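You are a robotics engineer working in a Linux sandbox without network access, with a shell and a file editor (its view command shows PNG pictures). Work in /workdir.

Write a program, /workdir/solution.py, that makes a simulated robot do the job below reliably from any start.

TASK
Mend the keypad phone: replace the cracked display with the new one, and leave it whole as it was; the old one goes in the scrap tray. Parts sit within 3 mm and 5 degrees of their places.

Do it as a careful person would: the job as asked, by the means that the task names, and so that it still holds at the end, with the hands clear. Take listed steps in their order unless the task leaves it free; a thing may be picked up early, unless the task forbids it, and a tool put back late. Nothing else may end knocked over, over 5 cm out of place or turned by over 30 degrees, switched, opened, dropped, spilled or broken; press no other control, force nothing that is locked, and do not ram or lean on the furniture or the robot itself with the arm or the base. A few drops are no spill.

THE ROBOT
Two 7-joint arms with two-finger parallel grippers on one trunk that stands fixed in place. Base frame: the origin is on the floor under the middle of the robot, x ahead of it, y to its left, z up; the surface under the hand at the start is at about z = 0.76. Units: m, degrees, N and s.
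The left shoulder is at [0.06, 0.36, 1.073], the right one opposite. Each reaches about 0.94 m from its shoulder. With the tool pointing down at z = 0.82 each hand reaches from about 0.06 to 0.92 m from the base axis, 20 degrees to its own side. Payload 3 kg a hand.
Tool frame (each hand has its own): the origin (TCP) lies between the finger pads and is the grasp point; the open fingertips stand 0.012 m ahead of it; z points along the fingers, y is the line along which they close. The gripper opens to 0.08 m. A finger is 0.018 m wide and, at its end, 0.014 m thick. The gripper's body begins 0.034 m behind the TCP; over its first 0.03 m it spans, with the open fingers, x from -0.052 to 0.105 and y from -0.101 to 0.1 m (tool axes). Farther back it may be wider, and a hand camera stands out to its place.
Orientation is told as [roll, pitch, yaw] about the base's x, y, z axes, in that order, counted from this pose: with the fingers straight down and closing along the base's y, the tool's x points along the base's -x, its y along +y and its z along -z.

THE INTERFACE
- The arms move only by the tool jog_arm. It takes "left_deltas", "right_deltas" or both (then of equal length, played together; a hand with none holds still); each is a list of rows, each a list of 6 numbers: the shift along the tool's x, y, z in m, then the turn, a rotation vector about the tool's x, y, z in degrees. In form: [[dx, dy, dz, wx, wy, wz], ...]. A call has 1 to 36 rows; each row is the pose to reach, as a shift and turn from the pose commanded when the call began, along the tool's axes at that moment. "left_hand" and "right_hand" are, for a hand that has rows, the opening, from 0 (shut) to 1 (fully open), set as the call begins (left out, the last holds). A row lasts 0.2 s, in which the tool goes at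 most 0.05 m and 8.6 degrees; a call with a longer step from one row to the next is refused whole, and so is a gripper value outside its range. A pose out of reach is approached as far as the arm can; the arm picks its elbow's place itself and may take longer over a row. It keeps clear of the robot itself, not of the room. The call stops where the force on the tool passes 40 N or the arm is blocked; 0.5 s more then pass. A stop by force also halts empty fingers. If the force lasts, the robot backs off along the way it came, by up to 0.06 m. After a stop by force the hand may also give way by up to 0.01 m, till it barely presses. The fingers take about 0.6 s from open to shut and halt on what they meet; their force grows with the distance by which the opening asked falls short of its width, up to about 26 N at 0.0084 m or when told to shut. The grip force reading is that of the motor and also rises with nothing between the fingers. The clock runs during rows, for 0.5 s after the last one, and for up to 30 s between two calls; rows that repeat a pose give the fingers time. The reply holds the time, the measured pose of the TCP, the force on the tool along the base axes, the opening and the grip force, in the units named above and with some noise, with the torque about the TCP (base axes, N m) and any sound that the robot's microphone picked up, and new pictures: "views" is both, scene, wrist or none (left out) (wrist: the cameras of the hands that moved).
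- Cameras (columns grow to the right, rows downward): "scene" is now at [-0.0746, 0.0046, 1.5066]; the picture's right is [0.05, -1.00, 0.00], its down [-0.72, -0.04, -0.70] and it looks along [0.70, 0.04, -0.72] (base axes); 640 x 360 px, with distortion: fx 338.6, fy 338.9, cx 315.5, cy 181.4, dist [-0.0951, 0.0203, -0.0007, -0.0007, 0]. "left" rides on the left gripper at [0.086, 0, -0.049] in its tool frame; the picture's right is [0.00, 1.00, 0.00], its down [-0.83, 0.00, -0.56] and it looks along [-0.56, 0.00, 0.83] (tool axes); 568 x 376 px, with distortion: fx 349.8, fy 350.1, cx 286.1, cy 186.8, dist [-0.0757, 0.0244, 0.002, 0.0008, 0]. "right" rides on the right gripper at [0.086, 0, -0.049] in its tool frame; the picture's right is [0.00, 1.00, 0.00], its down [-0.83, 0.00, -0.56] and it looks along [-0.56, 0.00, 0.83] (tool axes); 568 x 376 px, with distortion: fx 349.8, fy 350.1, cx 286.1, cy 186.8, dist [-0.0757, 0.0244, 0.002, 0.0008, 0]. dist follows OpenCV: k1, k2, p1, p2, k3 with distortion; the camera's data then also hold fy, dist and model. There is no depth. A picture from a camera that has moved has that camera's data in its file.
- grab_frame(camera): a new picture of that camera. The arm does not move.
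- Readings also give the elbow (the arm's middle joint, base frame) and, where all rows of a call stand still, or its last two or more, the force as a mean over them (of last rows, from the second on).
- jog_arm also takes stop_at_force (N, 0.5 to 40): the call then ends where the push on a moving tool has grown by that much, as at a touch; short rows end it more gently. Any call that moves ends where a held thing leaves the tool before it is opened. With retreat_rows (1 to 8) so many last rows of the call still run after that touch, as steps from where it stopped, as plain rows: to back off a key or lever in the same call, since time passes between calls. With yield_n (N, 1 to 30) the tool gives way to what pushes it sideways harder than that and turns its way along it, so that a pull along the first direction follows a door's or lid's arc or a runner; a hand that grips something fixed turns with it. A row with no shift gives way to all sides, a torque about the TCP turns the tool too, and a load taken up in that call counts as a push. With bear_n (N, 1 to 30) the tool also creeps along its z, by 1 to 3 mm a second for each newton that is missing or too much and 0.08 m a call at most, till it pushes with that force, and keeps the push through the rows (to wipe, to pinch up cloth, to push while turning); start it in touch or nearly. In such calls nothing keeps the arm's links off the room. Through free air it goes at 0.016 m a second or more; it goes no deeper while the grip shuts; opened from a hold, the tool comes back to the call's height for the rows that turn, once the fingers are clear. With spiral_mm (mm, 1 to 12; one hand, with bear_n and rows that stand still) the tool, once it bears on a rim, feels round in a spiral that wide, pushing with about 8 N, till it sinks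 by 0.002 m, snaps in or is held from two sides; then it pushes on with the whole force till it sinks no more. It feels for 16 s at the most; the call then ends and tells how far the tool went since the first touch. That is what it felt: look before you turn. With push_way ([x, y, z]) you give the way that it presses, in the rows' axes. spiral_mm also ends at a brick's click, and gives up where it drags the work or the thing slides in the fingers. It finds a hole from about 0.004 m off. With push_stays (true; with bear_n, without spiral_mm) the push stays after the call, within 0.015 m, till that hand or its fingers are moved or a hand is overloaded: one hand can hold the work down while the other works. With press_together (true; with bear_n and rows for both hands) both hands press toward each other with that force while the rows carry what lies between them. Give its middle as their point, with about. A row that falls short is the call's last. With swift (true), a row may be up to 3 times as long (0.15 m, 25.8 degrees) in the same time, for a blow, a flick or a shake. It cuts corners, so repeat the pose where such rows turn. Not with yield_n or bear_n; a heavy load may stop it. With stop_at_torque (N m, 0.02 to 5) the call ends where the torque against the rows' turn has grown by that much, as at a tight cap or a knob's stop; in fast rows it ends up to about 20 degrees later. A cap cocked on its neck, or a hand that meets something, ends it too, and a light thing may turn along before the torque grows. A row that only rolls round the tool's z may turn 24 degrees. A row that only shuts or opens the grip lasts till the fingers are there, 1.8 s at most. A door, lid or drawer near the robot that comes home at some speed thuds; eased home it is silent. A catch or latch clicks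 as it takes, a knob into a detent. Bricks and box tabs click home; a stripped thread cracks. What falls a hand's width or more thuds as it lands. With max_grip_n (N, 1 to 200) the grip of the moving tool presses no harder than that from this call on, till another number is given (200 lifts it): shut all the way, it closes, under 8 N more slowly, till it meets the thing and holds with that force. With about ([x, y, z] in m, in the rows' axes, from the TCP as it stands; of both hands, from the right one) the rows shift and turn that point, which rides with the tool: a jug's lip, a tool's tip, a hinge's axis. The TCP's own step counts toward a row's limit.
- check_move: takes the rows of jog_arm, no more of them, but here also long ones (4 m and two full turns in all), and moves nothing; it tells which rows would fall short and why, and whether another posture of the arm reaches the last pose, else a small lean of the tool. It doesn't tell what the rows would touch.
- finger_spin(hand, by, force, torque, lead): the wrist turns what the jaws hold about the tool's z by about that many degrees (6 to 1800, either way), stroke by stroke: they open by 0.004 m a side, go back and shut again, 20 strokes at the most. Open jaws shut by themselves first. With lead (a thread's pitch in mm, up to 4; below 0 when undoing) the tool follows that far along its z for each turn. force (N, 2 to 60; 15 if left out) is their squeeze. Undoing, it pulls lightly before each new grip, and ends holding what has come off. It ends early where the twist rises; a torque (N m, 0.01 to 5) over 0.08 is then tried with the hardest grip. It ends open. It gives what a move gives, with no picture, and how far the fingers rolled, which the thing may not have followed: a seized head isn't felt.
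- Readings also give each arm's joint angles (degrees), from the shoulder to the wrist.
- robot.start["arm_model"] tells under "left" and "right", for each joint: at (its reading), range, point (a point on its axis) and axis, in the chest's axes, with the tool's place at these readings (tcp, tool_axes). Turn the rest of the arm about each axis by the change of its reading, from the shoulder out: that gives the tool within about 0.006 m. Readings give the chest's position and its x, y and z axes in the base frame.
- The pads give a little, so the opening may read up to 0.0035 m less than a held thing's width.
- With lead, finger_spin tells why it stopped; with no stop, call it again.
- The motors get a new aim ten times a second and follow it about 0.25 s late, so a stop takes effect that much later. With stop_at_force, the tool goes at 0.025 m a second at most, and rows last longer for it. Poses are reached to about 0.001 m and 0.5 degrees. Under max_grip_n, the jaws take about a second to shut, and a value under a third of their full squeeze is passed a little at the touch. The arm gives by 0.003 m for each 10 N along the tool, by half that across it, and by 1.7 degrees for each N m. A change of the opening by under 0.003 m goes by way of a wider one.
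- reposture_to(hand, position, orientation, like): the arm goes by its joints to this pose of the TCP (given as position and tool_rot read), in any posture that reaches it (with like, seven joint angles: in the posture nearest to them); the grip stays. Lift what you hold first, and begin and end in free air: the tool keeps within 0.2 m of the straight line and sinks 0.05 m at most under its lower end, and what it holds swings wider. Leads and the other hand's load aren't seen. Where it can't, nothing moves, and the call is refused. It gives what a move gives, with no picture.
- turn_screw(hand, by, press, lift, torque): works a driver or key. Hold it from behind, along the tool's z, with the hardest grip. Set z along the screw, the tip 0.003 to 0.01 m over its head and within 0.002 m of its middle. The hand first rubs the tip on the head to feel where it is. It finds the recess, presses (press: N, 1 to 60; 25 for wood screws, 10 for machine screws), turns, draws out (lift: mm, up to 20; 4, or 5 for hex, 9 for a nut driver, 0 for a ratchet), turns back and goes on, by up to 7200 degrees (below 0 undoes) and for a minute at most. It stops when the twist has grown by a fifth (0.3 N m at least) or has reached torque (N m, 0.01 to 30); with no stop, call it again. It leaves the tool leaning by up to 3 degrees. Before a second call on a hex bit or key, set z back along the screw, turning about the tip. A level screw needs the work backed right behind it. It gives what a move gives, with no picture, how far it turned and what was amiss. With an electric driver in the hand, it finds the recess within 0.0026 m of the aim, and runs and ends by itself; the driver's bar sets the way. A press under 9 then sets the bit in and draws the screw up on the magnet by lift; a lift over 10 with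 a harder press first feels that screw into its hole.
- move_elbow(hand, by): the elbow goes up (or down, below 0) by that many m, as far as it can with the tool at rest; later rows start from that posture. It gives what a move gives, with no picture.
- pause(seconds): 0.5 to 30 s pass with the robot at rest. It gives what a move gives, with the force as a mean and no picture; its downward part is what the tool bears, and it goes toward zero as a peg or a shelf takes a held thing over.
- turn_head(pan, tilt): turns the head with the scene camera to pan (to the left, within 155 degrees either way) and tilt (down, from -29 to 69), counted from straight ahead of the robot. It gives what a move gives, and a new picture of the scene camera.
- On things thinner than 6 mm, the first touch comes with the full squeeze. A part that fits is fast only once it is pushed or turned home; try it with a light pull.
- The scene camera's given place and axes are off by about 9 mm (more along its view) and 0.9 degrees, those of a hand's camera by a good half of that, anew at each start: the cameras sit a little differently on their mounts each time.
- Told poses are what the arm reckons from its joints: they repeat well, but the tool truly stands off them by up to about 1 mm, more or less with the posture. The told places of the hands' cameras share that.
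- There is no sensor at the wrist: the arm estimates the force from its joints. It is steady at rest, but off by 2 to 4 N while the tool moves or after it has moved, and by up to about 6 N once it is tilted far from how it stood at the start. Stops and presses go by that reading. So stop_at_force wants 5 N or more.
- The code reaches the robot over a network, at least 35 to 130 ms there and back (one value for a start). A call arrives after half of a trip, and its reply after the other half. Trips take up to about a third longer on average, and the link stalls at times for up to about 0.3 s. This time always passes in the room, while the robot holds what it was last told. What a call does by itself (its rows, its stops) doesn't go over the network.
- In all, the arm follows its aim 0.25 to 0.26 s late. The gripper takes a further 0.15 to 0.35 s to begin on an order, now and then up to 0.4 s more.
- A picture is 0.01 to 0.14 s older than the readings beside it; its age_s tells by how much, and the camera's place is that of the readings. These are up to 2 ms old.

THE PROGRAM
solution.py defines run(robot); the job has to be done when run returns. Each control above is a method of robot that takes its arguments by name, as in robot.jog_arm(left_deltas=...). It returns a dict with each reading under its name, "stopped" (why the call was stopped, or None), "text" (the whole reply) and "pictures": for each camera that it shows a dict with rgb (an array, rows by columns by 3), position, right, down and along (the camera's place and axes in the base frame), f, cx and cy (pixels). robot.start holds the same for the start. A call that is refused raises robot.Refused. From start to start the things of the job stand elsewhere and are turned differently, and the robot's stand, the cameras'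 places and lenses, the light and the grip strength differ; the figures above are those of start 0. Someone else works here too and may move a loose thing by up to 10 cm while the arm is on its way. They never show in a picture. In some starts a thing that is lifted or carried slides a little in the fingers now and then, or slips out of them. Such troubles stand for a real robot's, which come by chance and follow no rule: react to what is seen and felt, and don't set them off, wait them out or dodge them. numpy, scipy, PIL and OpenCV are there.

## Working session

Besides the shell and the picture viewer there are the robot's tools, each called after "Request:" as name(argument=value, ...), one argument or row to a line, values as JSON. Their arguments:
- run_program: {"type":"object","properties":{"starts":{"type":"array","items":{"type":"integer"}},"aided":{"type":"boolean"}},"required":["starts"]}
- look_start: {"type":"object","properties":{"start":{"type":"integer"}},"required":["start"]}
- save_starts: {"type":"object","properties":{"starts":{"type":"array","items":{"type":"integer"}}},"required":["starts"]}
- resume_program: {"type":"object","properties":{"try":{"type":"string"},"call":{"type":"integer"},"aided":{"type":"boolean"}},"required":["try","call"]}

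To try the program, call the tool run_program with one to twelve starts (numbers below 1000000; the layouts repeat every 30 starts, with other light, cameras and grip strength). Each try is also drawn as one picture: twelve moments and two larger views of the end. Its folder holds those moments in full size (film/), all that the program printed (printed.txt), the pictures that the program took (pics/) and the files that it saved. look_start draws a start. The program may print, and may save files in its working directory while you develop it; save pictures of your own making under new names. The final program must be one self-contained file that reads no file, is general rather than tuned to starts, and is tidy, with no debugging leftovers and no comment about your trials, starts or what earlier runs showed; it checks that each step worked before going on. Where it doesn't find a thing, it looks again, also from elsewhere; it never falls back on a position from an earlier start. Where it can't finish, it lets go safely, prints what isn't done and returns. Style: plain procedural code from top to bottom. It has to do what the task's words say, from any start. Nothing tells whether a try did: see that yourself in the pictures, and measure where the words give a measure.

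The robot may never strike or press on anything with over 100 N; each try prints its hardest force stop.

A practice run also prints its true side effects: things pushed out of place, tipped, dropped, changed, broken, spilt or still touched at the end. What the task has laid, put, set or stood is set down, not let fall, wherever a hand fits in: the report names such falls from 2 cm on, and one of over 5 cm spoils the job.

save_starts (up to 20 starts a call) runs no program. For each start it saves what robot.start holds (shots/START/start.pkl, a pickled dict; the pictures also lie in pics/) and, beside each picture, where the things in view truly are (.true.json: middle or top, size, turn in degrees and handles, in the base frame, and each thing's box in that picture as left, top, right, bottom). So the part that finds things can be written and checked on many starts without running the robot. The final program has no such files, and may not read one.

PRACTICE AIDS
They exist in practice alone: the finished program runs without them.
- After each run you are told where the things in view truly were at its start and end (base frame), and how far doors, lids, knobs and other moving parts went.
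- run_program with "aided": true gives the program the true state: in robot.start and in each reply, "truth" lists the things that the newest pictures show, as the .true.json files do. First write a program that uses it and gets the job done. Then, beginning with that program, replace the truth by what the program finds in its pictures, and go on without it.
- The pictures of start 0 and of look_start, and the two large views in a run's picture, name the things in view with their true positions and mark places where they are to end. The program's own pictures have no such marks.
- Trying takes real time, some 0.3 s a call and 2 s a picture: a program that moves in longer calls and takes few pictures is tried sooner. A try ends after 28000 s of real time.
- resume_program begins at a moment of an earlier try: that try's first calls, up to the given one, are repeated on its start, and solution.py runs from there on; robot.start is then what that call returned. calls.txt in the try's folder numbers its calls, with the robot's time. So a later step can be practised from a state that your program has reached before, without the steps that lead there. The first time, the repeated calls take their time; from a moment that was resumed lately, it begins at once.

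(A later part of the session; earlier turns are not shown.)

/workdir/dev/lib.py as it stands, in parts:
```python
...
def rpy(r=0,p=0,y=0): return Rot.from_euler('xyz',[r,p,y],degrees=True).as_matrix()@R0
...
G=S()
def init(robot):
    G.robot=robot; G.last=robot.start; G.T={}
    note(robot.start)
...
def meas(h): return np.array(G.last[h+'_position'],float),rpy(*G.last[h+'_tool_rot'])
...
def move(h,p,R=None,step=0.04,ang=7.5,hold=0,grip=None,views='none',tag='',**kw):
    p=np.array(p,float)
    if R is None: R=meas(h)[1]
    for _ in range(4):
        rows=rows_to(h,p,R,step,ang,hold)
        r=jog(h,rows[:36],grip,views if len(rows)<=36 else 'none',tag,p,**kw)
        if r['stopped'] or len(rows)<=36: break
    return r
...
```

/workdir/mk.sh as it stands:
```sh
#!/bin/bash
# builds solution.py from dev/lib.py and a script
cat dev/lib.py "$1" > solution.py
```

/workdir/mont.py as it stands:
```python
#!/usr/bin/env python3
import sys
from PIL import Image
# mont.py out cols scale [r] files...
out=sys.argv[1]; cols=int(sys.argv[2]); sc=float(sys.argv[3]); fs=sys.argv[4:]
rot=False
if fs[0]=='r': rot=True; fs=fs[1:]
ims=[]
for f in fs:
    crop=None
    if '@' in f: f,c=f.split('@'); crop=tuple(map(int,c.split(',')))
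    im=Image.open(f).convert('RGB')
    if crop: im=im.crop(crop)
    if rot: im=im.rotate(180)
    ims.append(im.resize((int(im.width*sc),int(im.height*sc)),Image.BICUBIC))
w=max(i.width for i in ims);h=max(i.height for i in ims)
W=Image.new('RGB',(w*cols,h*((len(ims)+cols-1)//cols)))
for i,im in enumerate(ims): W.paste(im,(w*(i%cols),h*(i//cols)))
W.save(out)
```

```bash
cd /workdir; sed -e 's/stopped in row.*changed/STOP/' -e 's/T \[[^]]*\]//' runs/007_start0/printed.txt | cut -c1-150 | head -88 | grep -v '0.84 \]'
```

```text
 t142.2 [0.64  0.145 0.87 ] at [0.6402, 0.145, 0.87] [0.1, 0.2, 0.1] F [-3.5, -0.1, 1.5] gap 0.08 0.0  
===== new display
 t147.2 [0.592  0.028  0.7868] at [0.592, 0.0279, 0.787] [-0.1, -0.1, -33.2] F [-1.0, 0.6, -0.6] gap 0.052 0.1  
 t148.3  at [0.592, 0.0279, 0.7871] [-0.1, -0.1, -33.2] F [-0.9, 1.4, -1.0] gap 0.0388 26.0  
 t153.6 [0.716  0.145  0.8168] at [0.7161, 0.1442, 0.817] [-0.3, 0.1, -0.1] F [-1.2, -0.1, 1.1] gap 0.0388 26.5  
   TRUE new display [0.716, 0.144, 0.805] -90.0 0 [0.803, 0.808]
 t155.8 [0.716  0.145  0.8008] at [0.7161, 0.145, 0.805] [0.2, 0.1, -0.1] F [-0.8, 0.4, -0.6] gap 0.0388 26.1 STOP  
   TRUE new display [0.716, 0.145, 0.793] -90.0 0 [0.791, 0.796]
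 t157.0  at [0.7161, 0.1449, 0.8049] [0.1, 0.0, -0.1] F [-2.4, -0.4, 0.9] gap 0.0388 26.1  
 t158.1  at [0.7161, 0.1449, 0.8048] [0.1, 0.0, -0.1] F [-3.4, 0.5, 2.6] gap 0.0388 26.2  
 t159.2  at [0.7161, 0.1448, 0.8048] [0.0, 0.0, 0.0] F [-4.6, 0.5, 5.3] gap 0.0388 25.9  
 t160.4  at [0.7161, 0.1448, 0.8048] [0.0, 0.0, 0.0] F [-5.7, 0.8, 8.2] gap 0.0388 26.0  
 t161.5  at [0.7161, 0.1447, 0.8049] [0.1, 0.0, -0.1] F [-3.5, -0.7, 3.2] gap 0.0388 25.6  
   TRUE new display [0.716, 0.145, 0.793] -90.0 0 [0.79, 0.796]
 t162.7  at [0.7161, 0.1447, 0.8037] [0.1, 0.0, -0.1] F [-3.0, 1.4, 0.1] gap 0.052 0.0  
   TRUE new display [0.716, 0.145, 0.793] -90.0 0 [0.791, 0.796]
===== steel bezel
 t165.6 [0.72   0.2455 0.84  ] at [0.7199, 0.2459, 0.8396] [0.1, 0.0, 0.3] F [-2.4, 0.1, 1.8] gap 0.056 0.1  
 t169.2 [0.72   0.2455 0.7728] at [0.7199, 0.2443, 0.7726] [0.1, 0.0, -0.2] F [-2.0, -0.6, -1.6] gap 0.056 0.1  
 t170.8  at [0.7198, 0.2444, 0.7728] [0.1, 0.1, -0.2] F [-2.1, 0.4, 1.1] gap 0.0428 26.6  
 t173.0 [0.72   0.2455 0.84  ] at [0.7197, 0.246, 0.8402] [-0.3, -0.1, 0.1] F [-1.3, -0.9, -1.0] gap 0.0428 25.9  
 t175.8 [0.716  0.145  0.8168] at [0.7164, 0.1451, 0.8168] [0.3, 0.0, 0.1] F [-3.1, -0.5, -0.6] gap 0.0428 26.4  
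   TRUE steel bezel [0.711, 0.145, 0.807] -90.0 0 [0.804, 0.809]
 t178.4 [0.716  0.145  0.8008] at [0.7164, 0.1445, 0.8043] [0.2, 0.0, 0.1] F [-3.0, -0.9, 1.1] gap 0.0428 25.5 STOP 
   TRUE steel bezel [0.711, 0.145, 0.794] -90.0 0 [0.792, 0.797]
 t179.6  at [0.7164, 0.1444, 0.8043] [0.2, 0.0, 0.1] F [-3.3, -0.8, 3.5] gap 0.0428 26.4  
 t180.7  at [0.7164, 0.1444, 0.8043] [0.2, 0.0, 0.1] F [-3.9, 0.2, 5.7] gap 0.0428 26.1  
 t181.8  at [0.7165, 0.1444, 0.8043] [0.2, 0.0, 0.1] F [-4.6, 0.0, 7.6] gap 0.0428 26.6  
 t183.0  at [0.7165, 0.1444, 0.8043] [0.2, 0.0, 0.1] F [-5.6, 0.0, 9.3] gap 0.0428 26.3  
 t184.1  at [0.7166, 0.1444, 0.8043] [0.2, 0.0, 0.1] F [-2.5, -0.9, 4.0] gap 0.0428 26.1  
   TRUE steel bezel [0.712, 0.144, 0.794] -90.0 0 [0.792, 0.797]
 t185.1  at [0.7165, 0.1445, 0.803] [0.2, 0.0, 0.1] F [-2.2, -0.7, -0.4] gap 0.0558 0.1  
   TRUE steel bezel [0.712, 0.144, 0.794] -90.0 0 [0.792, 0.797]
===== keypad
 t191.7 [0.63   0.245  0.7738] at [0.6302, 0.2456, 0.7736] [-0.1, -0.1, 0.0] F [-1.9, 1.1, 0.5] gap 0.0558 0.0  
 t193.4  at [0.6302, 0.2456, 0.7737] [-0.1, -0.1, 0.0] F [-1.6, 0.8, 0.1] gap 0.0432 25.7  
 t198.4 [0.66   0.145  0.8168] at [0.6597, 0.145, 0.8168] [-0.3, -0.1, 0.2] F [-3.1, -0.1, -1.4] gap 0.0432 25.7  
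   TRUE keypad [0.66, 0.145, 0.809] -90.0 0 [0.804, 0.814]
 t200.7 [0.66   0.145  0.8008] at [0.6603, 0.145, 0.8047] [0.2, -0.1, 0.1] F [-2.9, 0.6, -1.1] gap 0.0432 25.9 STOP  
   TRUE keypad [0.66, 0.145, 0.797] -90.0 0 [0.791, 0.802]
 t201.9  at [0.6603, 0.1449, 0.8045] [0.1, -0.2, 0.1] F [-2.3, 0.5, 1.3] gap 0.0432 25.6  
 t203.0  at [0.6602, 0.145, 0.804] [0.1, -0.1, 0.1] F [-3.6, 0.7, 3.6] gap 0.0432 26.1  
 t204.2  at [0.6603, 0.145, 0.8039] [0.1, -0.1, 0.1] F [-3.0, 0.2, 4.3] gap 0.0432 26.0  
 t205.3  at [0.6603, 0.145, 0.8039] [0.1, -0.1, 0.1] F [-4.6, 0.5, 6.4] gap 0.0432 25.7  
 t206.4  at [0.6602, 0.145, 0.804] [0.2, -0.1, 0.1] F [-1.6, -0.8, -0.6] gap 0.0432 25.4  
   TRUE keypad [0.66, 0.145, 0.796] -90.0 0 [0.791, 0.801]
 t207.6  at [0.6602, 0.1451, 0.804] [0.2, -0.1, 0.1] F [-1.5, -0.2, -0.9] gap 0.0562 0.2  
   TRUE keypad [0.66, 0.145, 0.796] -90.0 0 [0.791, 0.801]
===== front shell
 t214.5 [0.58   0.325  0.7735] at [0.5806, 0.3249, 0.774] [0.1, 0.2, -0.1] F [-2.5, -1.2, -0.5] gap 0.0662 0.2  
 t216.1  at [0.5807, 0.3249, 0.7731] [0.1, -0.1, -0.1] F [-1.8, 1.6, 0.0] gap 0.0534 26.3  
 t221.8 [0.69   0.145  0.8145] at [0.69, 0.1451, 0.8151] [0.1, -0.2, 0.0] F [-1.6, 0.5, -0.8] gap 0.0534 26.5  
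   TRUE front shell [0.689, 0.145, 0.808] -90.0 0 [0.802, 0.813]
 t224.2 [0.69   0.145  0.7985] at [0.6909, 0.1451, 0.8018] [0.1, -0.1, 0.0] F [0.0, 1.1, -3.6] gap 0.0534 26.2 STOP ['heard: snap']
   TRUE front shell [0.69, 0.145, 0.794] -90.0 0 [0.789, 0.8]
 t225.4  at [0.6909, 0.1451, 0.8018] [0.1, -0.1, 0.0] F [-1.3, 1.0, -1.2] gap 0.0534 26.3  
 t226.5  at [0.6909, 0.1451, 0.8018] [0.1, -0.1, 0.0] F [-1.9, 0.9, 1.3] gap 0.0534 26.0  
 t227.7  at [0.6909, 0.1451, 0.8018] [0.1, -0.1, 0.0] F [-3.0, 1.0, 2.8] gap 0.0534 26.1  
 t228.8  at [0.6909, 0.1451, 0.8018] [0.1, -0.1, 0.0] F [-3.8, 1.3, 5.2] gap 0.0534 25.8  
 t229.9  at [0.6909, 0.1451, 0.8018] [0.1, -0.1, 0.0] F [-2.1, 0.8, 1.0] gap 0.0534 26.1  
   TRUE front shell [0.69, 0.145, 0.794] -90.0 0 [0.789, 0.8]
 t231.3  at [0.6908, 0.1451, 0.8017] [0.1, -0.1, 0.0] F [-2.1, 1.2, -1.5] gap 0.0664 0.1  
   TRUE front shell [0.69, 0.145, 0.794] -90.0 0 [0.789, 0.8]
===== torch bumper
 t238.0 [0.55  0.235 0.777] at [0.5503, 0.2351, 0.7775] [0.0, 0.1, 0.0] F [-3.0, 0.4, 0.2] gap 0.0714 0.0  
 t239.7  at [0.5503, 0.2351, 0.7775] [0.0, 0.1, 0.0] F [-2.6, 0.1, -0.2] gap 0.0586 25.9  
 t245.3 [0.751 0.145 0.814] at [0.7517, 0.1453, 0.8151] [0.1, -0.3, -0.1] F [-1.9, 1.0, -0.7] gap 0.0586 26.1  
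   TRUE torch bumper [0.751, 0.145, 0.807] -90.0 0 [0.798, 0.817]
 t247.6 [0.751 0.145 0.798] at [0.7514, 0.1451, 0.8025] [-0.2, 0.2, 0.0] F [-2.7, 1.5, 0.5] gap 0.0586 25.7 STOP  ['heard: snap']
   TRUE torch bumper [0.751, 0.145, 0.795] -90.0 0 [0.785, 0.805]
 t248.7  at [0.7514, 0.1451, 0.8025] [-0.2, 0.2, 0.0] F [-4.4, 1.3, 3.6] gap 0.0586 26.6  
```

```bash
cd /workdir; cat > dev/e5.py <<'E'
def run(robot):
    init(robot); h='left'
    move('right',[0.40,-0.42,1.05])
    move(h,[0.74,0.095,0.85],rpy())
    Sh=np.array([0.06,0.36,1.073])
    for pitch in (0,-4,-8,-12):
      for z in (0.805,):
        R=rpy(0,pitch,0)
        p0,Ra=meas(h)
        rows=[]; xs=np.arange(0.80,0.872,0.002)[:36]
        for x in xs:
            rows.append(list(map(float,np.r_[Ra.T@(np.array([x,0.095,z])-p0),Rot.from_matrix(Ra.T@R).as_rotvec(degrees=True)])))
        r=robot.check_move(left_deltas=rows)
        print(pitch,z,{k:(v if k!='text' else v[:700]) for k,v in r.items() if k!='pictures'})
    for pitch,x in ((0,0.80),(0,0.81),(0,0.816),(0,0.82),(-8,0.84),(-10,0.851),(-12,0.851),(-12,0.86)):
        move(h,[x,0.095,0.83],rpy(0,pitch,0),hold=2); print(G.last['left_joint angles'])
    move(h,[0.45,0.40,1.05],rpy())
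    print(robot.turn_head(pan=10,tilt=45)['text'][-300:])
E
./mk.sh dev/e5.py
cat > dev/topview.py <<'E'
import numpy as np, cv2, pickle, sys, json
def proj(pic,P):
    d=P-np.array(pic['position']); M=np.array([pic['right'],pic['down'],pic['along']])
    c=d@M.T; x=c[...,0]/c[...,2]; y=c[...,1]/c[...,2]; k1,k2,p1,p2,k3=pic['dist']; r2=x*x+y*y
    f=1+k1*r2+k2*r2*r2+k3*r2**3
    return np.stack([pic['f']*(x*f+2*p1*x*y+p2*(r2+2*x*x))+pic['cx'],pic['fy']*(y*f+p1*(r2+2*y*y)+2*p2*x*y)+pic['cy']],-1)
def top(pic,cx,cy,z,hx,hy,res):
    xs=cx+hx-np.arange(int(2*hx/res))*res; ys=cy+hy-np.arange(int(2*hy/res))*res
    P=np.stack(np.broadcast_arrays(xs[:,None],ys[None,:],z),-1)
    uv=proj(pic,P).astype(np.float32)
    return cv2.remap(pic['rgb'],uv[...,0],uv[...,1],cv2.INTER_CUBIC)
if __name__=='__main__':
    ims=[]
    for s in (0,3,6,8,10,17,21,24,29):
        st=pickle.load(open(f'shots/{s}/start.pkl','rb'))
        T={x['name']:x for x in json.load(open(f'shots/{s}/pics/000_scene.true.json'))['things']}
        c=T['front shell']['centre']
        im=top(st['pictures']['scene'],c[0]-0.05,c[1]+0.05,0.76,0.3,0.5,0.0016)
        for dx in (-0.3,-0.2,-0.1,0,0.1,0.2):
            v=int((0.25-dx)/0.0016); cv2.line(im,(0,v),(10000,v),(0,255,0),1)
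        for dy in np.arange(-0.4,0.51,0.1):
            v=int((0.55-dy)/0.0016); cv2.line(im,(v,0),(v,1000),(0,255,255) if abs(dy)<1e-6 else (0,160,0),1)
        ims.append(im)
    cv2.imwrite('m2.png',np.vstack([np.hstack(ims[i:i+3]) for i in (0,3,6)])[...,::-1])
E
python3 dev/topview.py
```

```text
(no output)
```

Request:
run_program(
  starts=[1],
)

```text
start 1: the program ran to its end; ended at 21 s after 16 calls; force stops 0; side effects: none; picture: runs/008_start1/film.png
truly, at the start (base frame, m): new display middle [0.71, -0.017, 0.776], turned -76.0 degrees; steel bezel middle [0.812, 0.095, 0.794], turned -90.0 degrees; keypad middle [0.76, 0.095, 0.796], turned -90.0 degrees; phone chassis middle [0.79, 0.095, 0.786], turned -90.0 degrees; front shell middle [0.79, 0.095, 0.794], turned -90.0 degrees; torch bumper middle [0.851, 0.095, 0.795], turned -90.0 degrees; plain bumper middle [0.728, 0.095, 0.794], turned -90.0 degrees; cracked display middle [0.816, 0.095, 0.793], turned -90.0 degrees; scrap top [0.727, -0.185, 0.764], turned -81.0 degrees; scrap tray middle [0.727, -0.185, 0.77], turned -81.0 degrees; leaflet middle [0.832, 0.402, 0.862], turned -85.0 degrees; charging plug middle [0.773, -0.28, 0.763], turned -90.0 degrees; charging cable middle [0.741, -0.363, 0.763]; display rest middle [0.71, -0.017, 0.766], turned -76.0 degrees
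truly, at the end (base frame, m): new display middle [0.71, -0.017, 0.776], turned -76.0 degrees; steel bezel middle [0.812, 0.095, 0.794], turned -90.0 degrees; keypad middle [0.76, 0.095, 0.796], turned -90.0 degrees; phone chassis middle [0.79, 0.095, 0.786], turned -90.0 degrees; front shell middle [0.79, 0.095, 0.794], turned -90.0 degrees; torch bumper middle [0.851, 0.095, 0.795], turned -90.0 degrees; plain bumper middle [0.728, 0.095, 0.794], turned -90.0 degrees; cracked display middle [0.816, 0.095, 0.793], turned -90.0 degrees; scrap top [0.727, -0.185, 0.764], turned -81.0 degrees; leaflet middle [0.832, 0.402, 0.862], turned -85.0 degrees; charging cable middle [0.741, -0.363, 0.763]
 (row 20: the arm is stretched; short by 0.004 m and 0.0 degrees; no clear posture reaches the last pose from here)'}
-8 0.805 {'stopped': None, 'text': 'left hand would fall short: row 27, 28, 29, 30, 31, 32, 33, 34, 35, 36 (row 27: the arm is stretched; short by 0.004 m and 0.0 degrees; no clear posture reaches the last pose from here)', 'left hand would fall short': 'row 27, 28, 29, 30, 31, 32, 33, 34, 35, 36 (row 27: the arm is stretched; short by 0.004 m and 0.0 degrees; no clear posture reaches the last pose from here)'}
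-12 0.805 {'stopped': None, 'text': 'left hand would fall short: row 33, 34, 35, 36 (row 33: the arm is stretched; short by 0.004 m and 0.0 degrees; no clear posture reaches the last pose from here)', 'left hand would fall short': 'row 33, 34, 35, 36 (row 33: the arm is stretched; short by 0.004 m and 0.0 degrees; no clear posture reaches the last pose from here)'}
 t6.7 [0.8   0.095 0.83 ] at [0.7992, 0.0958, 0.8302] [0.0, 0.0, 0.0] F [0.2, 0.5, -1.1] gap 0.0801 0.1  
[17.8, 63.0, 3.5, 54.8, -3.5, 62.3, 21.0]
 t7.8 [0.81  0.095 0.83 ] at [0.8107, 0.0949, 0.8298] [0.0, 0.0, 0.0] F [1.5, 1.1, -0.2] gap 0.0801 0.1  
[17.9, 67.7, 3.4, 46.1, -3.4, 66.2, 20.5]
 t9.0 [0.816 0.095 0.83 ] at [0.8156, 0.095, 0.8303] [0.0, 0.0, 0.0] F [0.8, 0.4, -1.0] gap 0.0801 0.0  
[17.9, 70.4, 3.3, 41.1, -3.4, 68.5, 20.3]
 t10.2 [0.82  0.095 0.83 ] at [0.8205, 0.095, 0.83] [0.0, 0.0, 0.0] F [1.2, -0.7, -1.7] gap 0.0801 0.0  
[18.1, 74.8, 3.2, 33.1, -3.3, 72.1, 20.0]
 t11.6 [0.84  0.095 0.83 ] at [0.8394, 0.0946, 0.8296] [-0.1, -8.0, 0.1] F [0.0, -0.5, -1.1] gap 0.0801 0.1  
[18.4, 69.6, 1.8, 44.6, -5.0, 58.2, 21.4]
 t12.8 [0.851 0.095 0.83 ] at [0.8512, 0.0962, 0.8301] [0.1, -10.0, 0.0] F [-0.1, 0.4, 0.6] gap 0.0801 0.1  
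[18.5, 73.1, 1.3, 38.7, -5.3, 58.8, 21.2]
 t14.0 [0.851 0.095 0.83 ] at [0.8511, 0.0943, 0.8306] [-0.3, -12.1, 0.1] F [1.4, 1.6, 0.6] gap 0.0801 0.0  
[18.7, 69.6, 1.0, 45.9, -5.8, 53.1, 22.0]
 t15.2 [0.86  0.095 0.83 ] at [0.8597, 0.0952, 0.8292] [0.2, -12.2, 0.0] F [0.0, 1.5, 1.4] gap 0.0801 0.0  
[18.8, 75.3, 0.8, 35.4, -5.8, 57.9, 21.5]
 t19.6 [0.45 0.4  1.05] at [0.4529, 0.4009, 1.0514] [0.1, 0.1, -0.4] F [0.9, 0.4, 0.6] gap 0.0801 0.0  
-0.06, 0.08, 0.11]
right_finger_gap: 0.0801
right_grasp_force: 0.0
right_joint angles: [-0.4, -35.8, -9.1, 155.4, -6.2, 60.2, -4.8]
right_elbow: [-0.059, -0.372, 1.3769]
chest position: [0.0, -0.0002, 1.073]
chest axes: [[1.0, 0.0, 0.0], [0.0, 1.0, 0.0], [0.0, 0.0, 1.0]]
head pan, tilt: [10.0, 45.0]
```

View /workdir/m2.png

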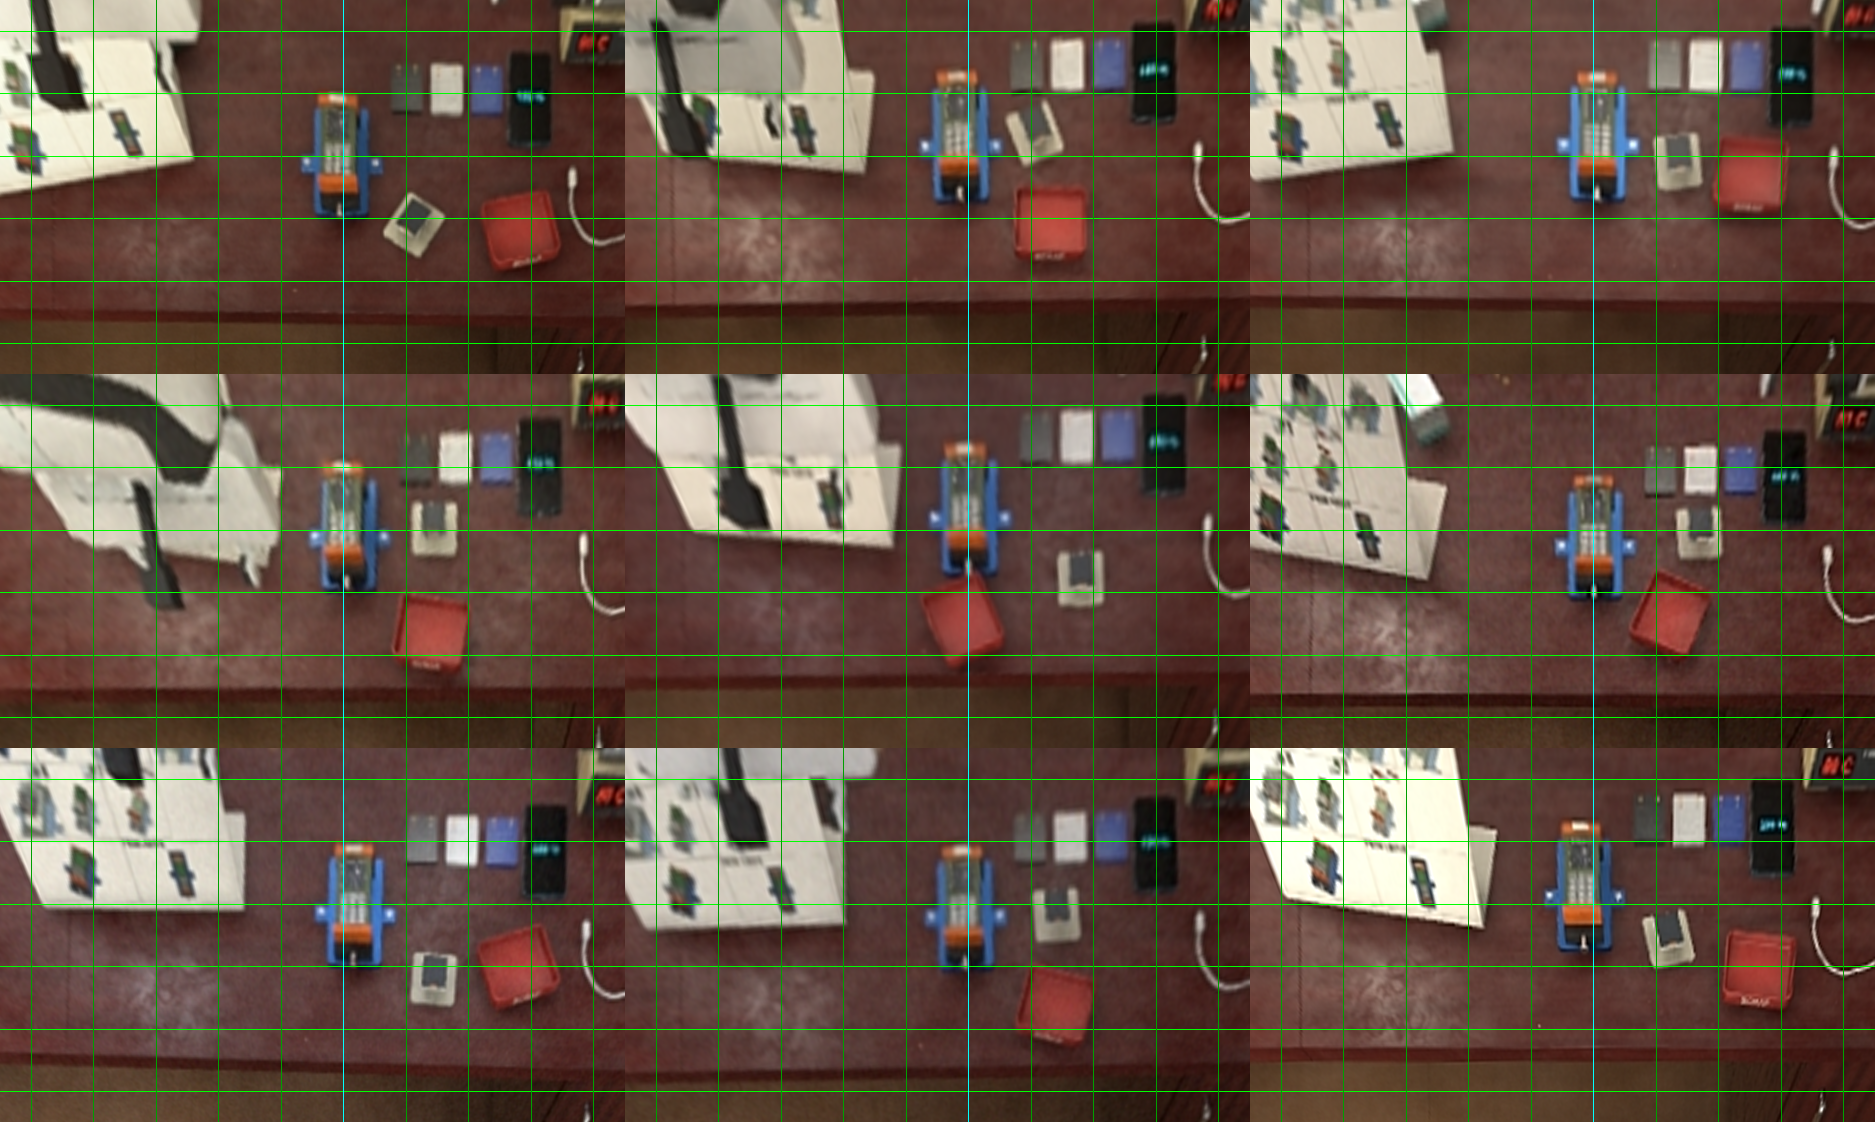

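```bash
cd /workdir; cat > dev/lib.py <<'E'
import numpy as np, cv2, pickle
from scipy.spatial.transform import Rotation as Rot
R0=np.diag([-1.,1,-1])
CAM=np.array([0.086,0,-0.049]); CAMDIR=np.array([-0.563,0,0.826])
def rpy(r=0,p=0,y=0): return Rot.from_euler('xyz',[r,p,y],degrees=True).as_matrix()@R0
class S: pass
G=S()
def init(robot):
    G.robot=robot; G.last=robot.start; G.T={}; G.log=[]; G.quiet=False
    note(robot.start)
    G.cmd={h:meas(h) for h in ('left','right')}
def note(r,tag=''):
    G.last=r
    for t in r.get('truth') or []: G.T[t['name']]=t
    if r.get('pictures'): G.log.append((tag,{k:v for k,v in r.items() if k not in('text','arm_model')}))
def dump(name='log.pkl'): pickle.dump(G.log,open(name,'wb'))
def meas(h): return np.array(G.last[h+'_position'],float),rpy(*G.last[h+'_tool_rot'])
def rows_to(h,p,R,step=0.04,ang=7.5,hold=0):
    p0,Ra=G.cmd[h]
    d=Ra.T@(np.array(p)-p0); w=Rot.from_matrix(Ra.T@R).as_rotvec(degrees=True)
    n=max(1,int(np.ceil(max(np.linalg.norm(d)/step,np.linalg.norm(w)/ang))))
    return [list(map(float,np.r_[d,w]*(i+1)/n)) for i in range(n)]+[list(map(float,np.r_[d,w]))]*hold
def jog(h,rows,grip=None,views='none',tag='',aim=None,**kw):
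    a={h+'_deltas':rows}
    if grip is not None: a[h+'_hand']=float(grip)
    if views!='none': a['views']=views
    note(G.robot.jog_arm(**a,**kw),tag)
    p0,Ra=G.cmd[h]; d=Ra@np.array(rows[-1][:3]); R=Ra@Rot.from_rotvec(rows[-1][3:],degrees=True).as_matrix()
    if G.last['stopped']:
        if 'lies on the row' in G.last['stopped']:
            u=d/np.linalg.norm(d); G.cmd[h]=(p0+u*((meas(h)[0]-p0)@u),R)
        else: G.cmd[h]=meas(h)
    elif 'out of reach' in G.last['text']: G.cmd[h]=meas(h)
    else: G.cmd[h]=(p0+d,R)
    if not G.quiet or tag or 'heard' in G.last['text'] or 'reach' in G.last['text']: show(h,aim,tag)
    return G.last
def move(h,p,R=None,step=0.04,ang=7.5,hold=0,grip=None,views='none',tag='',**kw):
    p=np.array(p,float)
    if R is None: R=G.cmd[h][1]
    for _ in range(4):
        rows=rows_to(h,p,R,step,ang,hold)
        r=jog(h,rows[:36],grip,views if len(rows)<=36 else 'none',tag,p,**kw)
        if r['stopped'] or len(rows)<=36: break
    return r
def rel(h,d,**kw): return move(h,G.cmd[h][0]+d,**kw)
def grip(h,g,**kw): return jog(h,[[0]*6],grip=g,**kw)
def show(h,p=None,tag=''):
    r=G.last
    extra=[l for l in r['text'].split('\n') if l and not l.startswith(('left_','right_','chest','head','time_s','pictures','left joints','right joints'))]
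    st=r['stopped'] or ''
    if 'as much as was asked' in st: st='TOUCH'
    print(f"{tag} t{r['time_s']}",'' if p is None else np.round(p,4),'at',r[h+'_position'],r[h+'_tool_rot'],'F',r[h+'_wrist_force'],'gap',r[h+'_finger_gap'],r[h+'_grasp_force'],st,[e for e in extra if not e.startswith('stopped')] or '')
def look(h,target,dist,R,**kw):
    p=np.array(target)-R@CAMDIR*dist-R@CAM
    return move(h,p,R,hold=2,views='wrist',**kw)
def tr(*names):
    for n in names:
        t=G.T.get(n)
        if t: print('   TRUE',n,t['centre'],t['yaw'],t['tilt'],t['foot_top_z'])
E
cat > dev/e6.py <<'E'
PARTS=[('new display',0.026,0.0018,0.791,0.040,(0.592,0.028,0.773),-33),
('steel bezel',0.026,0.0008,0.792,0.044,(0.7195,0.2455,0.76),0),
('keypad',-0.030,0.0018,0.791,0.044,(0.63,0.245,0.76),0),
('front shell',0.0,0.0015,0.789,0.054,(0.58,0.325,0.76),0),
('torch bumper',0.061,0.005,0.785,0.059,(0.55,0.235,0.76),0),
('plain bumper',-0.062,0.005,0.785,0.059,(0.52,0.145,0.76),0)]
def run(robot):
    init(robot); h='left'; G.quiet=True
    px,py=0.69,0.145
    move(h,[px-0.05,py,0.87],rpy())
    for name,dx,tip,foot,w,(ox,oy,oz),yaw in PARTS:
        print('=====',name)
        g=(w+0.012)/0.08
        R=rpy(0,0,yaw)
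        move(h,[ox,oy,0.84],R,hold=2,grip=g)
        move(h,[ox,oy,oz+tip+0.012],R,step=0.015,hold=2,stop_at_force=8)
        grip(h,0)
        move(h,[ox,oy,0.84],R,step=0.01,hold=1)
        R=rpy()
        move(h,[px+dx,py,0.84],R,hold=1)
        z=foot+tip+0.012
        for ex,ey in ((1,0),(-1,0),(2,0),(-2,0),(3,0),(-3,0),(0,1),(0,-1),(0,2),(0,-2),(0,0)):
            x,y=px+dx+ex/1000,py+ey/1000
            move(h,[x,y,z+0.012],R,step=0.01,hold=2)
            move(h,[x,y,z-0.004],R,step=0.002,hold=2,stop_at_force=5)
            a=meas(h)[0]; s=G.last['text'].count('snap')
            rel(h,[0,0,-0.003],step=0.001,hold=2)
            b=meas(h)[0]
            print((ex,ey),'touch',np.round((a-[px+dx,py,z])*1000,1),'pressed',np.round((b-[px+dx,py,z])*1000,1),G.last['left_tool_rot'],G.last['left_wrist_force'],s,G.last['text'].count('snap'))
            if ex or ey: rel(h,[0,0,0.016],step=0.003)
        grip(h,g)
        move(h,[px+dx,py,0.84],R,step=0.02,hold=2,views='wrist')
        tr(name)
E
./mk.sh dev/e6.py
```

```text
(no output)
```

Request:
resume_program(
  try="runs/006_start0",
  call=88,
  aided=true,
)

```text
start 0: the program ran to its end; ended at 659 s after 301 calls; force stops 0; side effects: none; picture: runs/009_start0/film.png
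truly, at the start (base frame, m): new display middle [0.592, 0.028, 0.776], turned -123.0 degrees; steel bezel middle [0.712, 0.145, 0.794], turned -90.0 degrees; keypad middle [0.66, 0.145, 0.796], turned -90.0 degrees; phone chassis middle [0.69, 0.145, 0.786], turned -90.0 degrees; front shell middle [0.69, 0.145, 0.794], turned -90.0 degrees; torch bumper middle [0.751, 0.145, 0.795], turned -90.0 degrees; plain bumper middle [0.628, 0.145, 0.794], turned -90.0 degrees; cracked display middle [0.716, 0.145, 0.793], turned -90.0 degrees; scrap top [0.578, -0.143, 0.764], turned -77.0 degrees; scrap tray middle [0.578, -0.143, 0.77], turned -77.0 degrees; display rest middle [0.592, 0.028, 0.766], turned -123.0 degrees; charging plug middle [0.673, -0.23, 0.763], turned -90.0 degrees; charging cable middle [0.641, -0.313, 0.763]; phone with a flat battery middle [0.8, -0.16, 0.764], turned 90.0 degrees; spare battery middle [0.815, -0.09, 0.763], turned -90.0 degrees; spare battery middle [0.815, -0.025, 0.763], turned -90.0 degrees
truly, at the end (base frame, m): new display middle [0.716, 0.144, 0.793], turned -90.0 degrees; steel bezel middle [0.711, 0.144, 0.794], turned -90.0 degrees; keypad middle [0.66, 0.145, 0.796], turned -90.0 degrees; phone chassis middle [0.69, 0.145, 0.786], turned -90.0 degrees; front shell middle [0.695, 0.145, 0.796], turned -90.0 degrees; torch bumper middle [0.756, 0.142, 0.802], turned -90.0 degrees; plain bumper middle [0.631, 0.145, 0.798], turned -90.0 degrees; cracked display middle [0.55, 0.415, 0.763], turned -90.0 degrees; scrap top [0.578, -0.143, 0.764], turned -77.0 degrees; display rest middle [0.592, 0.028, 0.766], turned -123.0 degrees; spare battery middle [0.815, 0.04, 0.763], turned -90.0 degrees; spare battery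 middle [0.815, -0.025, 0.763], turned -90.0 degrees; scrap tray middle [0.578, -0.143, 0.77], turned -77.0 degrees; spare battery middle [0.815, -0.09, 0.763], turned -90.0 degrees; charging cable middle [0.641, -0.313, 0.763]; phone with a flat battery middle [0.8, -0.16, 0.764], turned 90.0 degrees
   0.5 10.6] pressed [-0.6  0.3  8.9] [0.0, -0.1, 0.0] [1.6, 1.2, 1.3] 0 0
(0, 1) touch [ 1.9  0.7 14.1] pressed [ 1.   0.7 11.1] [-0.1, 0.1, -0.1] [-1.5, 0.8, 0.8] 0 0
(0, -1) touch [ 1.7 -0.9 14.7] pressed [ 1.6 -1.  14.3] [0.3, 0.0, 0.0] [-3.4, 1.9, 3.9] 0 0
(0, 2) touch [ 2.1  1.3 14.5] pressed [ 1.3  1.4 14.1] [-0.4, -0.1, -0.3] [-2.7, 1.2, 7.8] 0 0
(0, -2) touch [ 1.6 -1.4 14.5] pressed [ 1.4 -1.3 14.1] [0.2, -0.3, -0.3] [1.3, 1.2, 3.9] 0 0
(0, 0) touch [ 2.2 -0.4 14.7] pressed [ 1.7 -0.1 14.5] [0.0, -0.1, 0.0] [-2.1, 2.0, 3.9] 0 0
   TRUE torch bumper [0.75, 0.143, 0.804] -90.0 12 [0.789, 0.82]
===== plain bumper
 t587.1 [0.629 0.145 0.814] at [0.6305, 0.1456, 0.8153] [-0.4, 0.0, 0.0] F [-0.6, 0.3, 4.4] gap 0.0588 26.1  ['heard: snap']
(1, 0) touch [ 2.5  0.5 13.4] pressed [ 2.6  0.4 13.4] [-0.3, 0.0, -0.2] [-4.3, 0.5, 6.0] 0 0
 t595.5 [0.627 0.145 0.798] at [0.6288, 0.145, 0.8011] [-0.5, 0.1, -0.1] F [-0.5, 1.8, 0.1] gap 0.0588 25.7 TOUCH ['heard: snap']
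(-1, 0) touch [ 0.8  0.  -0.9] pressed [ 0.9  0.  -0.9] [-0.6, 0.0, 0.0] [-3.0, 1.5, 8.0] 1 0
 t599.0 [0.627  0.145  0.8141] at [0.6286, 0.1451, 0.8136] [-0.3, 0.0, -0.1] F [-0.7, -0.9, 1.3] gap 0.0588 25.6  ['heard: pop']
(2, 0) touch [ 1.7 -0.3  8.4] pressed [ 1.7 -0.3  8.3] [-0.4, 0.3, 0.0] [-10.0, 4.0, 6.0] 0 0
 t605.0 [0.63   0.145  0.8234] at [0.6316, 0.1449, 0.8241] [-0.5, 0.0, 0.1] F [-1.0, 1.7, -1.1] gap 0.0588 25.8  ['heard: pop']
 t609.0 [0.626 0.145 0.798] at [0.6288, 0.1451, 0.8009] [-0.8, -0.1, 0.1] F [0.9, 1.3, -0.2] gap 0.0588 26.8 TOUCH ['heard: snap']
(-2, 0) touch [ 0.8  0.1 -1.1] pressed [ 0.8  0.1 -1.1] [-0.9, -0.2, 0.1] [-2.2, 1.8, 7.1] 1 0
 t612.5 [0.626  0.145  0.8139] at [0.6287, 0.1449, 0.8136] [-0.7, -0.1, 0.1] F [-1.0, 0.2, -1.7] gap 0.0588 26.1  ['heard: pop']
(3, 0) touch [ 3.1 -0.5 13.4] pressed [ 3.1 -0.5 13.2] [-0.7, 0.3, -0.2] [-14.2, -0.7, 9.8] 0 0
(-3, 0) touch [-0.1 -0.2  2.8] pressed [-0.2 -0.4  2. ] [-0.8, -0.2, -0.1] [-2.3, -0.2, 4.0] 0 0
(0, 1) touch [2.9 1.  2.8] pressed [2.9 0.9 2.7] [-0.9, -0.2, -0.1] [-1.6, 0.3, 5.8] 0 0
(0, -1) touch [ 2.8 -1.3  3. ] pressed [ 3.1 -1.5  2.8] [-0.8, -0.1, 0.0] [-3.7, -0.9, 6.9] 0 0
(0, 2) touch [2.8 1.8 3.1] pressed [3.  1.6 2.9] [-0.9, -0.1, -0.2] [-2.4, 0.9, 7.3] 0 0
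(0, -2) touch [ 3.1 -1.7  2.8] pressed [ 3.2 -1.8  2.6] [-0.8, -0.2, -0.1] [-1.1, -0.2, 4.8] 0 0
(0, 0) touch [2.8 0.2 2.8] pressed [ 3.3 -0.1  2.6] [-0.8, -0.1, -0.1] [-0.9, -0.2, 6.3] 0 0
   TRUE plain bumper [0.631, 0.145, 0.798] -90.0 0 [0.789, 0.806]
```

```bash
cd /workdir; grep -v heard $(ls -d runs/* | tail -1)/printed.txt | cut -c1-150
```

```text
===== new display
(1, 0) touch [1.4 0.2 1.3] pressed [0.1 0.  0.8] [-0.4, -0.3, 0.0] [-5.1, 1.0, 4.8] 0 0
(-1, 0) touch [-1.6  0.1  0.3] pressed [-1.2 -0.1  0.1] [-0.4, 0.1, 0.0] [-4.0, 1.1, 6.6] 0 0
(2, 0) touch [2.  0.2 1.2] pressed [2.2 0.  1. ] [-0.4, -0.4, 0.0] [-2.5, 1.4, 6.9] 0 0
(-2, 0) touch [-1.3  0.2  0.2] pressed [-1.4  0.1  0.2] [-0.4, 0.0, 0.0] [-1.9, -1.2, 6.9] 0 0
(3, 0) touch [3.1 0.1 0.9] pressed [ 2.9 -0.1  0.7] [-0.4, -0.3, 0.0] [-2.9, 0.3, 3.7] 0 0
(-3, 0) touch [-2.8 -0.2  1.8] pressed [-2.6 -0.3  1.6] [-0.4, 0.2, 0.0] [-4.4, 1.3, 5.6] 0 0
(0, 1) touch [-0.4  0.7  0.4] pressed [-0.3  0.7  0.3] [-0.4, 0.0, 0.0] [-4.2, -1.2, 7.0] 0 0
(0, -1) touch [-0.3 -0.5  0.3] pressed [-0.3 -0.5  0.2] [-0.4, 0.0, 0.0] [-4.2, 0.3, 4.2] 0 0
(0, 2) touch [-0.7  2.2  1.7] pressed [-0.2  1.9  1.4] [0.0, 0.3, 0.1] [-3.5, 0.9, 6.0] 0 0
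(0, -2) touch [ 0.  -2.3  1.7] pressed [ 0.3 -2.3  1.3] [-0.4, 0.3, 0.0] [-0.9, 1.4, 7.4] 0 0
(0, 0) touch [0.2 0.2 0.7] pressed [-0.2  0.1  0.2] [-0.2, 0.1, 0.0] [-4.1, 0.6, 4.8] 0 0
   TRUE new display [0.716, 0.145, 0.793] -90.0 0 [0.791, 0.796]
===== steel bezel
(1, 0) touch [ 1.   0.  -0.5] pressed [ 1.1 -0.1 -0.5] [-0.1, 0.2, -0.1] [-3.8, 1.8, 6.2] 0 0
(-1, 0) touch [-1.2  0.   3.1] pressed [-0.8 -0.1 -0.5] [-0.1, 0.2, -0.1] [-1.1, -0.5, 0.4] 0 0
(2, 0) touch [ 1.7 -0.4  2.8] pressed [1.9 0.3 2.2] [-0.1, 0.4, -0.1] [-2.5, -0.4, 4.2] 0 0
(-2, 0) touch [-2.7 -0.4  3.2] pressed [-1.5 -0.6  2.6] [-0.1, -0.2, -0.1] [-1.4, 1.4, 5.3] 0 0
(3, 0) touch [ 3.7 -0.3  1.4] pressed [ 3.  -0.3  1.1] [-0.1, 0.3, -0.1] [-2.3, 1.9, 4.7] 0 0
(-3, 0) touch [-2.9 -0.1  3.8] pressed [-2.6  0.2  3.4] [-0.1, -0.2, -0.1] [-0.3, 0.2, 2.7] 0 0
(0, 1) touch [0.3 1.  0.4] pressed [0.6 0.9 0.2] [-0.1, -0.1, -0.1] [-5.2, 0.8, 6.6] 0 0
(0, -1) touch [ 0.8 -1.6  3.3] pressed [-0.6 -0.3  0.1] [-0.1, 0.2, -0.1] [-1.5, 3.1, -0.5] 0 0
(0, 2) touch [0.7 1.5 3.2] pressed [0.3 2.  2.6] [-0.3, -0.1, -0.1] [-1.8, 0.6, 4.1] 0 0
(0, -2) touch [ 0.6 -2.   2.7] pressed [ 0.5 -2.1  2.4] [0.1, -0.2, -0.1] [-2.9, 1.1, 3.4] 0 0
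(0, 0) touch [ 0.5 -0.3 -0.4] pressed [ 0.4 -0.3 -0.6] [-0.2, -0.2, -0.1] [0.5, 0.3, 4.9] 0 0
   TRUE steel bezel [0.711, 0.145, 0.794] -90.0 0 [0.792, 0.797]
===== keypad
(1, 0) touch [1.1 0.3 1.7] pressed [1.2 0.2 0.5] [-0.4, 0.3, -0.1] [-3.5, 1.4, 1.0] 0 0
(-1, 0) touch [-1.   0.3 -0.7] pressed [-0.9  0.3 -0.9] [-0.1, 0.3, 0.0] [-4.4, -0.4, 6.4] 0 0
(2, 0) touch [2.5 0.2 2.3] pressed [2.2 0.  2.3] [-0.5, 0.1, -0.1] [-5.7, 2.3, 5.0] 0 0
(-2, 0) touch [-1.8  0.   0.4] pressed [-1.   0.  -0.6] [-0.4, 0.4, -0.1] [0.3, 0.3, 4.6] 0 0
(3, 0) touch [3.4 0.4 2.1] pressed [3.6 0.3 1.9] [-0.4, 0.0, -0.1] [-1.2, 2.9, 4.0] 0 0
(-3, 0) touch [-2.6  0.1  0.5] pressed [-2.5  0.1  0.3] [-0.4, 0.7, -0.2] [-3.0, 0.4, 3.9] 0 0
(0, 1) touch [ 0.2  0.9 -0.3] pressed [ 0.2  0.8 -0.5] [-0.5, 0.2, -0.1] [-6.3, 0.2, 6.3] 0 0
(0, -1) touch [ 0.1 -0.7 -0.1] pressed [ 0.2 -0.6 -0.4] [-0.5, 0.3, -0.1] [-7.0, 1.6, 4.3] 0 0
(0, 2) touch [0.2 2.  0.5] pressed [0.4 1.9 0.3] [0.0, 0.4, 0.0] [-3.4, 1.7, 4.9] 0 0
(0, -2) touch [ 0.1 -1.9  0.7] pressed [ 0.3 -2.   0.6] [-0.5, 0.4, -0.2] [-4.5, 0.9, 6.4] 0 0
(0, 0) touch [ 0.1  0.2 -0.6] pressed [ 0.   0.1 -1. ] [-0.2, 0.3, -0.1] [-4.0, 1.3, 5.8] 0 0
   TRUE keypad [0.66, 0.145, 0.796] -90.0 0 [0.791, 0.801]
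===== front shell
(1, 0) touch [ 0.4  0.1 -0.2] pressed [ 0.4  0.1 -0.2] [-0.2, 0.4, -0.1] [-8.6, 1.3, 5.5] 1 0
(-1, 0) touch [ 0.3  0.2 -0.2] pressed [ 0.3  0.2 -0.2] [-0.2, 0.3, -0.1] [-4.6, 0.9, 5.0] 1 0
(2, 0) touch [2.8 0.2 3.6] pressed [3.  0.1 2.8] [-0.2, 0.3, -0.1] [-1.3, 0.6, 4.0] 0 0
(-2, 0) touch [-0.4 -0.1  4.3] pressed [-0.9  0.   1.8] [-0.2, -0.1, -0.1] [-0.7, 0.0, -2.2] 0 0
(3, 0) touch [3.8 0.2 4.1] pressed [3.9 0.  3.1] [-0.2, 0.4, -0.1] [-1.7, -0.8, 4.6] 0 0
(-3, 0) touch [-0.7  0.   1.1] pressed [ 0.3  0.1 -0.2] [-0.2, 0.0, 0.0] [4.7, 2.4, 2.4] 0 1
(0, 1) touch [ 0.3  0.1 -0.2] pressed [ 0.3  0.1 -0.2] [-0.2, 0.0, -0.1] [-3.9, 0.7, 5.9] 1 0
(0, -1) touch [ 0.3  0.  -0.2] pressed [ 0.4  0.  -0.2] [-0.2, 0.1, -0.1] [-8.0, 4.2, 3.7] 1 0
(0, 2) touch [0.5 0.7 1.4] pressed [0.9 0.7 1.2] [-0.4, 0.1, -0.2] [-3.2, -1.7, 5.8] 0 0
(0, -2) touch [ 1.  -1.3  2.3] pressed [ 1.2 -1.5  2. ] [0.0, 0.1, 0.0] [-4.3, 3.3, 4.6] 0 0
(0, 0) touch [ 0.2  0.  -0.2] pressed [ 0.2 -0.1 -0.2] [-0.2, 0.1, -0.1] [-6.1, 2.8, 5.2] 1 0
   TRUE front shell [0.69, 0.145, 0.794] -90.0 0 [0.789, 0.8]
===== torch bumper
(1, 0) touch [ 1.4 -0.1  0.2] pressed [ 1.4 -0.1  0.2] [0.0, 0.1, -0.1] [-5.9, 1.7, 4.0] 1 0
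(-1, 0) touch [ 0.6 -0.2  8.1] pressed [ 0.6 -0.2  6.9] [-0.3, -0.1, -0.1] [0.6, -1.8, 1.0] 0 0
(2, 0) touch [ 3.5 -0.1 14.1] pressed [ 3.6 -0.2 11.8] [0.1, 0.1, 0.0] [-1.5, -0.6, 0.2] 0 0
(-2, 0) touch [-0.2 -0.3 14.6] pressed [-0.3 -0.4 14.5] [0.0, 0.0, 0.0] [-1.8, 1.0, 6.5] 0 0
(3, 0) touch [ 4.1 -0.1 -0.1] pressed [ 4.5 -0.2 -0.2] [0.0, 0.0, 0.0] [-3.8, -0.5, 5.2] 0 0
(-3, 0) touch [-1.   0.5 10.6] pressed [-0.6  0.3  8.9] [0.0, -0.1, 0.0] [1.6, 1.2, 1.3] 0 0
(0, 1) touch [ 1.9  0.7 14.1] pressed [ 1.   0.7 11.1] [-0.1, 0.1, -0.1] [-1.5, 0.8, 0.8] 0 0
(0, -1) touch [ 1.7 -0.9 14.7] pressed [ 1.6 -1.  14.3] [0.3, 0.0, 0.0] [-3.4, 1.9, 3.9] 0 0
(0, 2) touch [ 2.1  1.3 14.5] pressed [ 1.3  1.4 14.1] [-0.4, -0.1, -0.3] [-2.7, 1.2, 7.8] 0 0
(0, -2) touch [ 1.6 -1.4 14.5] pressed [ 1.4 -1.3 14.1] [0.2, -0.3, -0.3] [1.3, 1.2, 3.9] 0 0
(0, 0) touch [ 2.2 -0.4 14.7] pressed [ 1.7 -0.1 14.5] [0.0, -0.1, 0.0] [-2.1, 2.0, 3.9] 0 0
   TRUE torch bumper [0.75, 0.143, 0.804] -90.0 12 [0.789, 0.82]
===== plain bumper
(1, 0) touch [ 2.5  0.5 13.4] pressed [ 2.6  0.4 13.4] [-0.3, 0.0, -0.2] [-4.3, 0.5, 6.0] 0 0
(-1, 0) touch [ 0.8  0.  -0.9] pressed [ 0.9  0.  -0.9] [-0.6, 0.0, 0.0] [-3.0, 1.5, 8.0] 1 0
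(2, 0) touch [ 1.7 -0.3  8.4] pressed [ 1.7 -0.3  8.3] [-0.4, 0.3, 0.0] [-10.0, 4.0, 6.0] 0 0
(-2, 0) touch [ 0.8  0.1 -1.1] pressed [ 0.8  0.1 -1.1] [-0.9, -0.2, 0.1] [-2.2, 1.8, 7.1] 1 0
(3, 0) touch [ 3.1 -0.5 13.4] pressed [ 3.1 -0.5 13.2] [-0.7, 0.3, -0.2] [-14.2, -0.7, 9.8] 0 0
(-3, 0) touch [-0.1 -0.2  2.8] pressed [-0.2 -0.4  2. ] [-0.8, -0.2, -0.1] [-2.3, -0.2, 4.0] 0 0
(0, 1) touch [2.9 1.  2.8] pressed [2.9 0.9 2.7] [-0.9, -0.2, -0.1] [-1.6, 0.3, 5.8] 0 0
(0, -1) touch [ 2.8 -1.3  3. ] pressed [ 3.1 -1.5  2.8] [-0.8, -0.1, 0.0] [-3.7, -0.9, 6.9] 0 0
(0, 2) touch [2.8 1.8 3.1] pressed [3.  1.6 2.9] [-0.9, -0.1, -0.2] [-2.4, 0.9, 7.3] 0 0
(0, -2) touch [ 3.1 -1.7  2.8] pressed [ 3.2 -1.8  2.6] [-0.8, -0.2, -0.1] [-1.1, -0.2, 4.8] 0 0
(0, 0) touch [2.8 0.2 2.8] pressed [ 3.3 -0.1  2.6] [-0.8, -0.1, -0.1] [-0.9, -0.2, 6.3] 0 0
   TRUE plain bumper [0.631, 0.145, 0.798] -90.0 0 [0.789, 0.806]
```

```bash
cd /workdir; F=""; for s in 0 1 2 5 6 9 13 17; do F="$F shots/$s/pics/000_left.png@40,266,200,376 shots/$s/pics/000_right.png@380,266,540,376"; done; ./mont.py m2.png 4 3 $F
```

```text
(no output)
```

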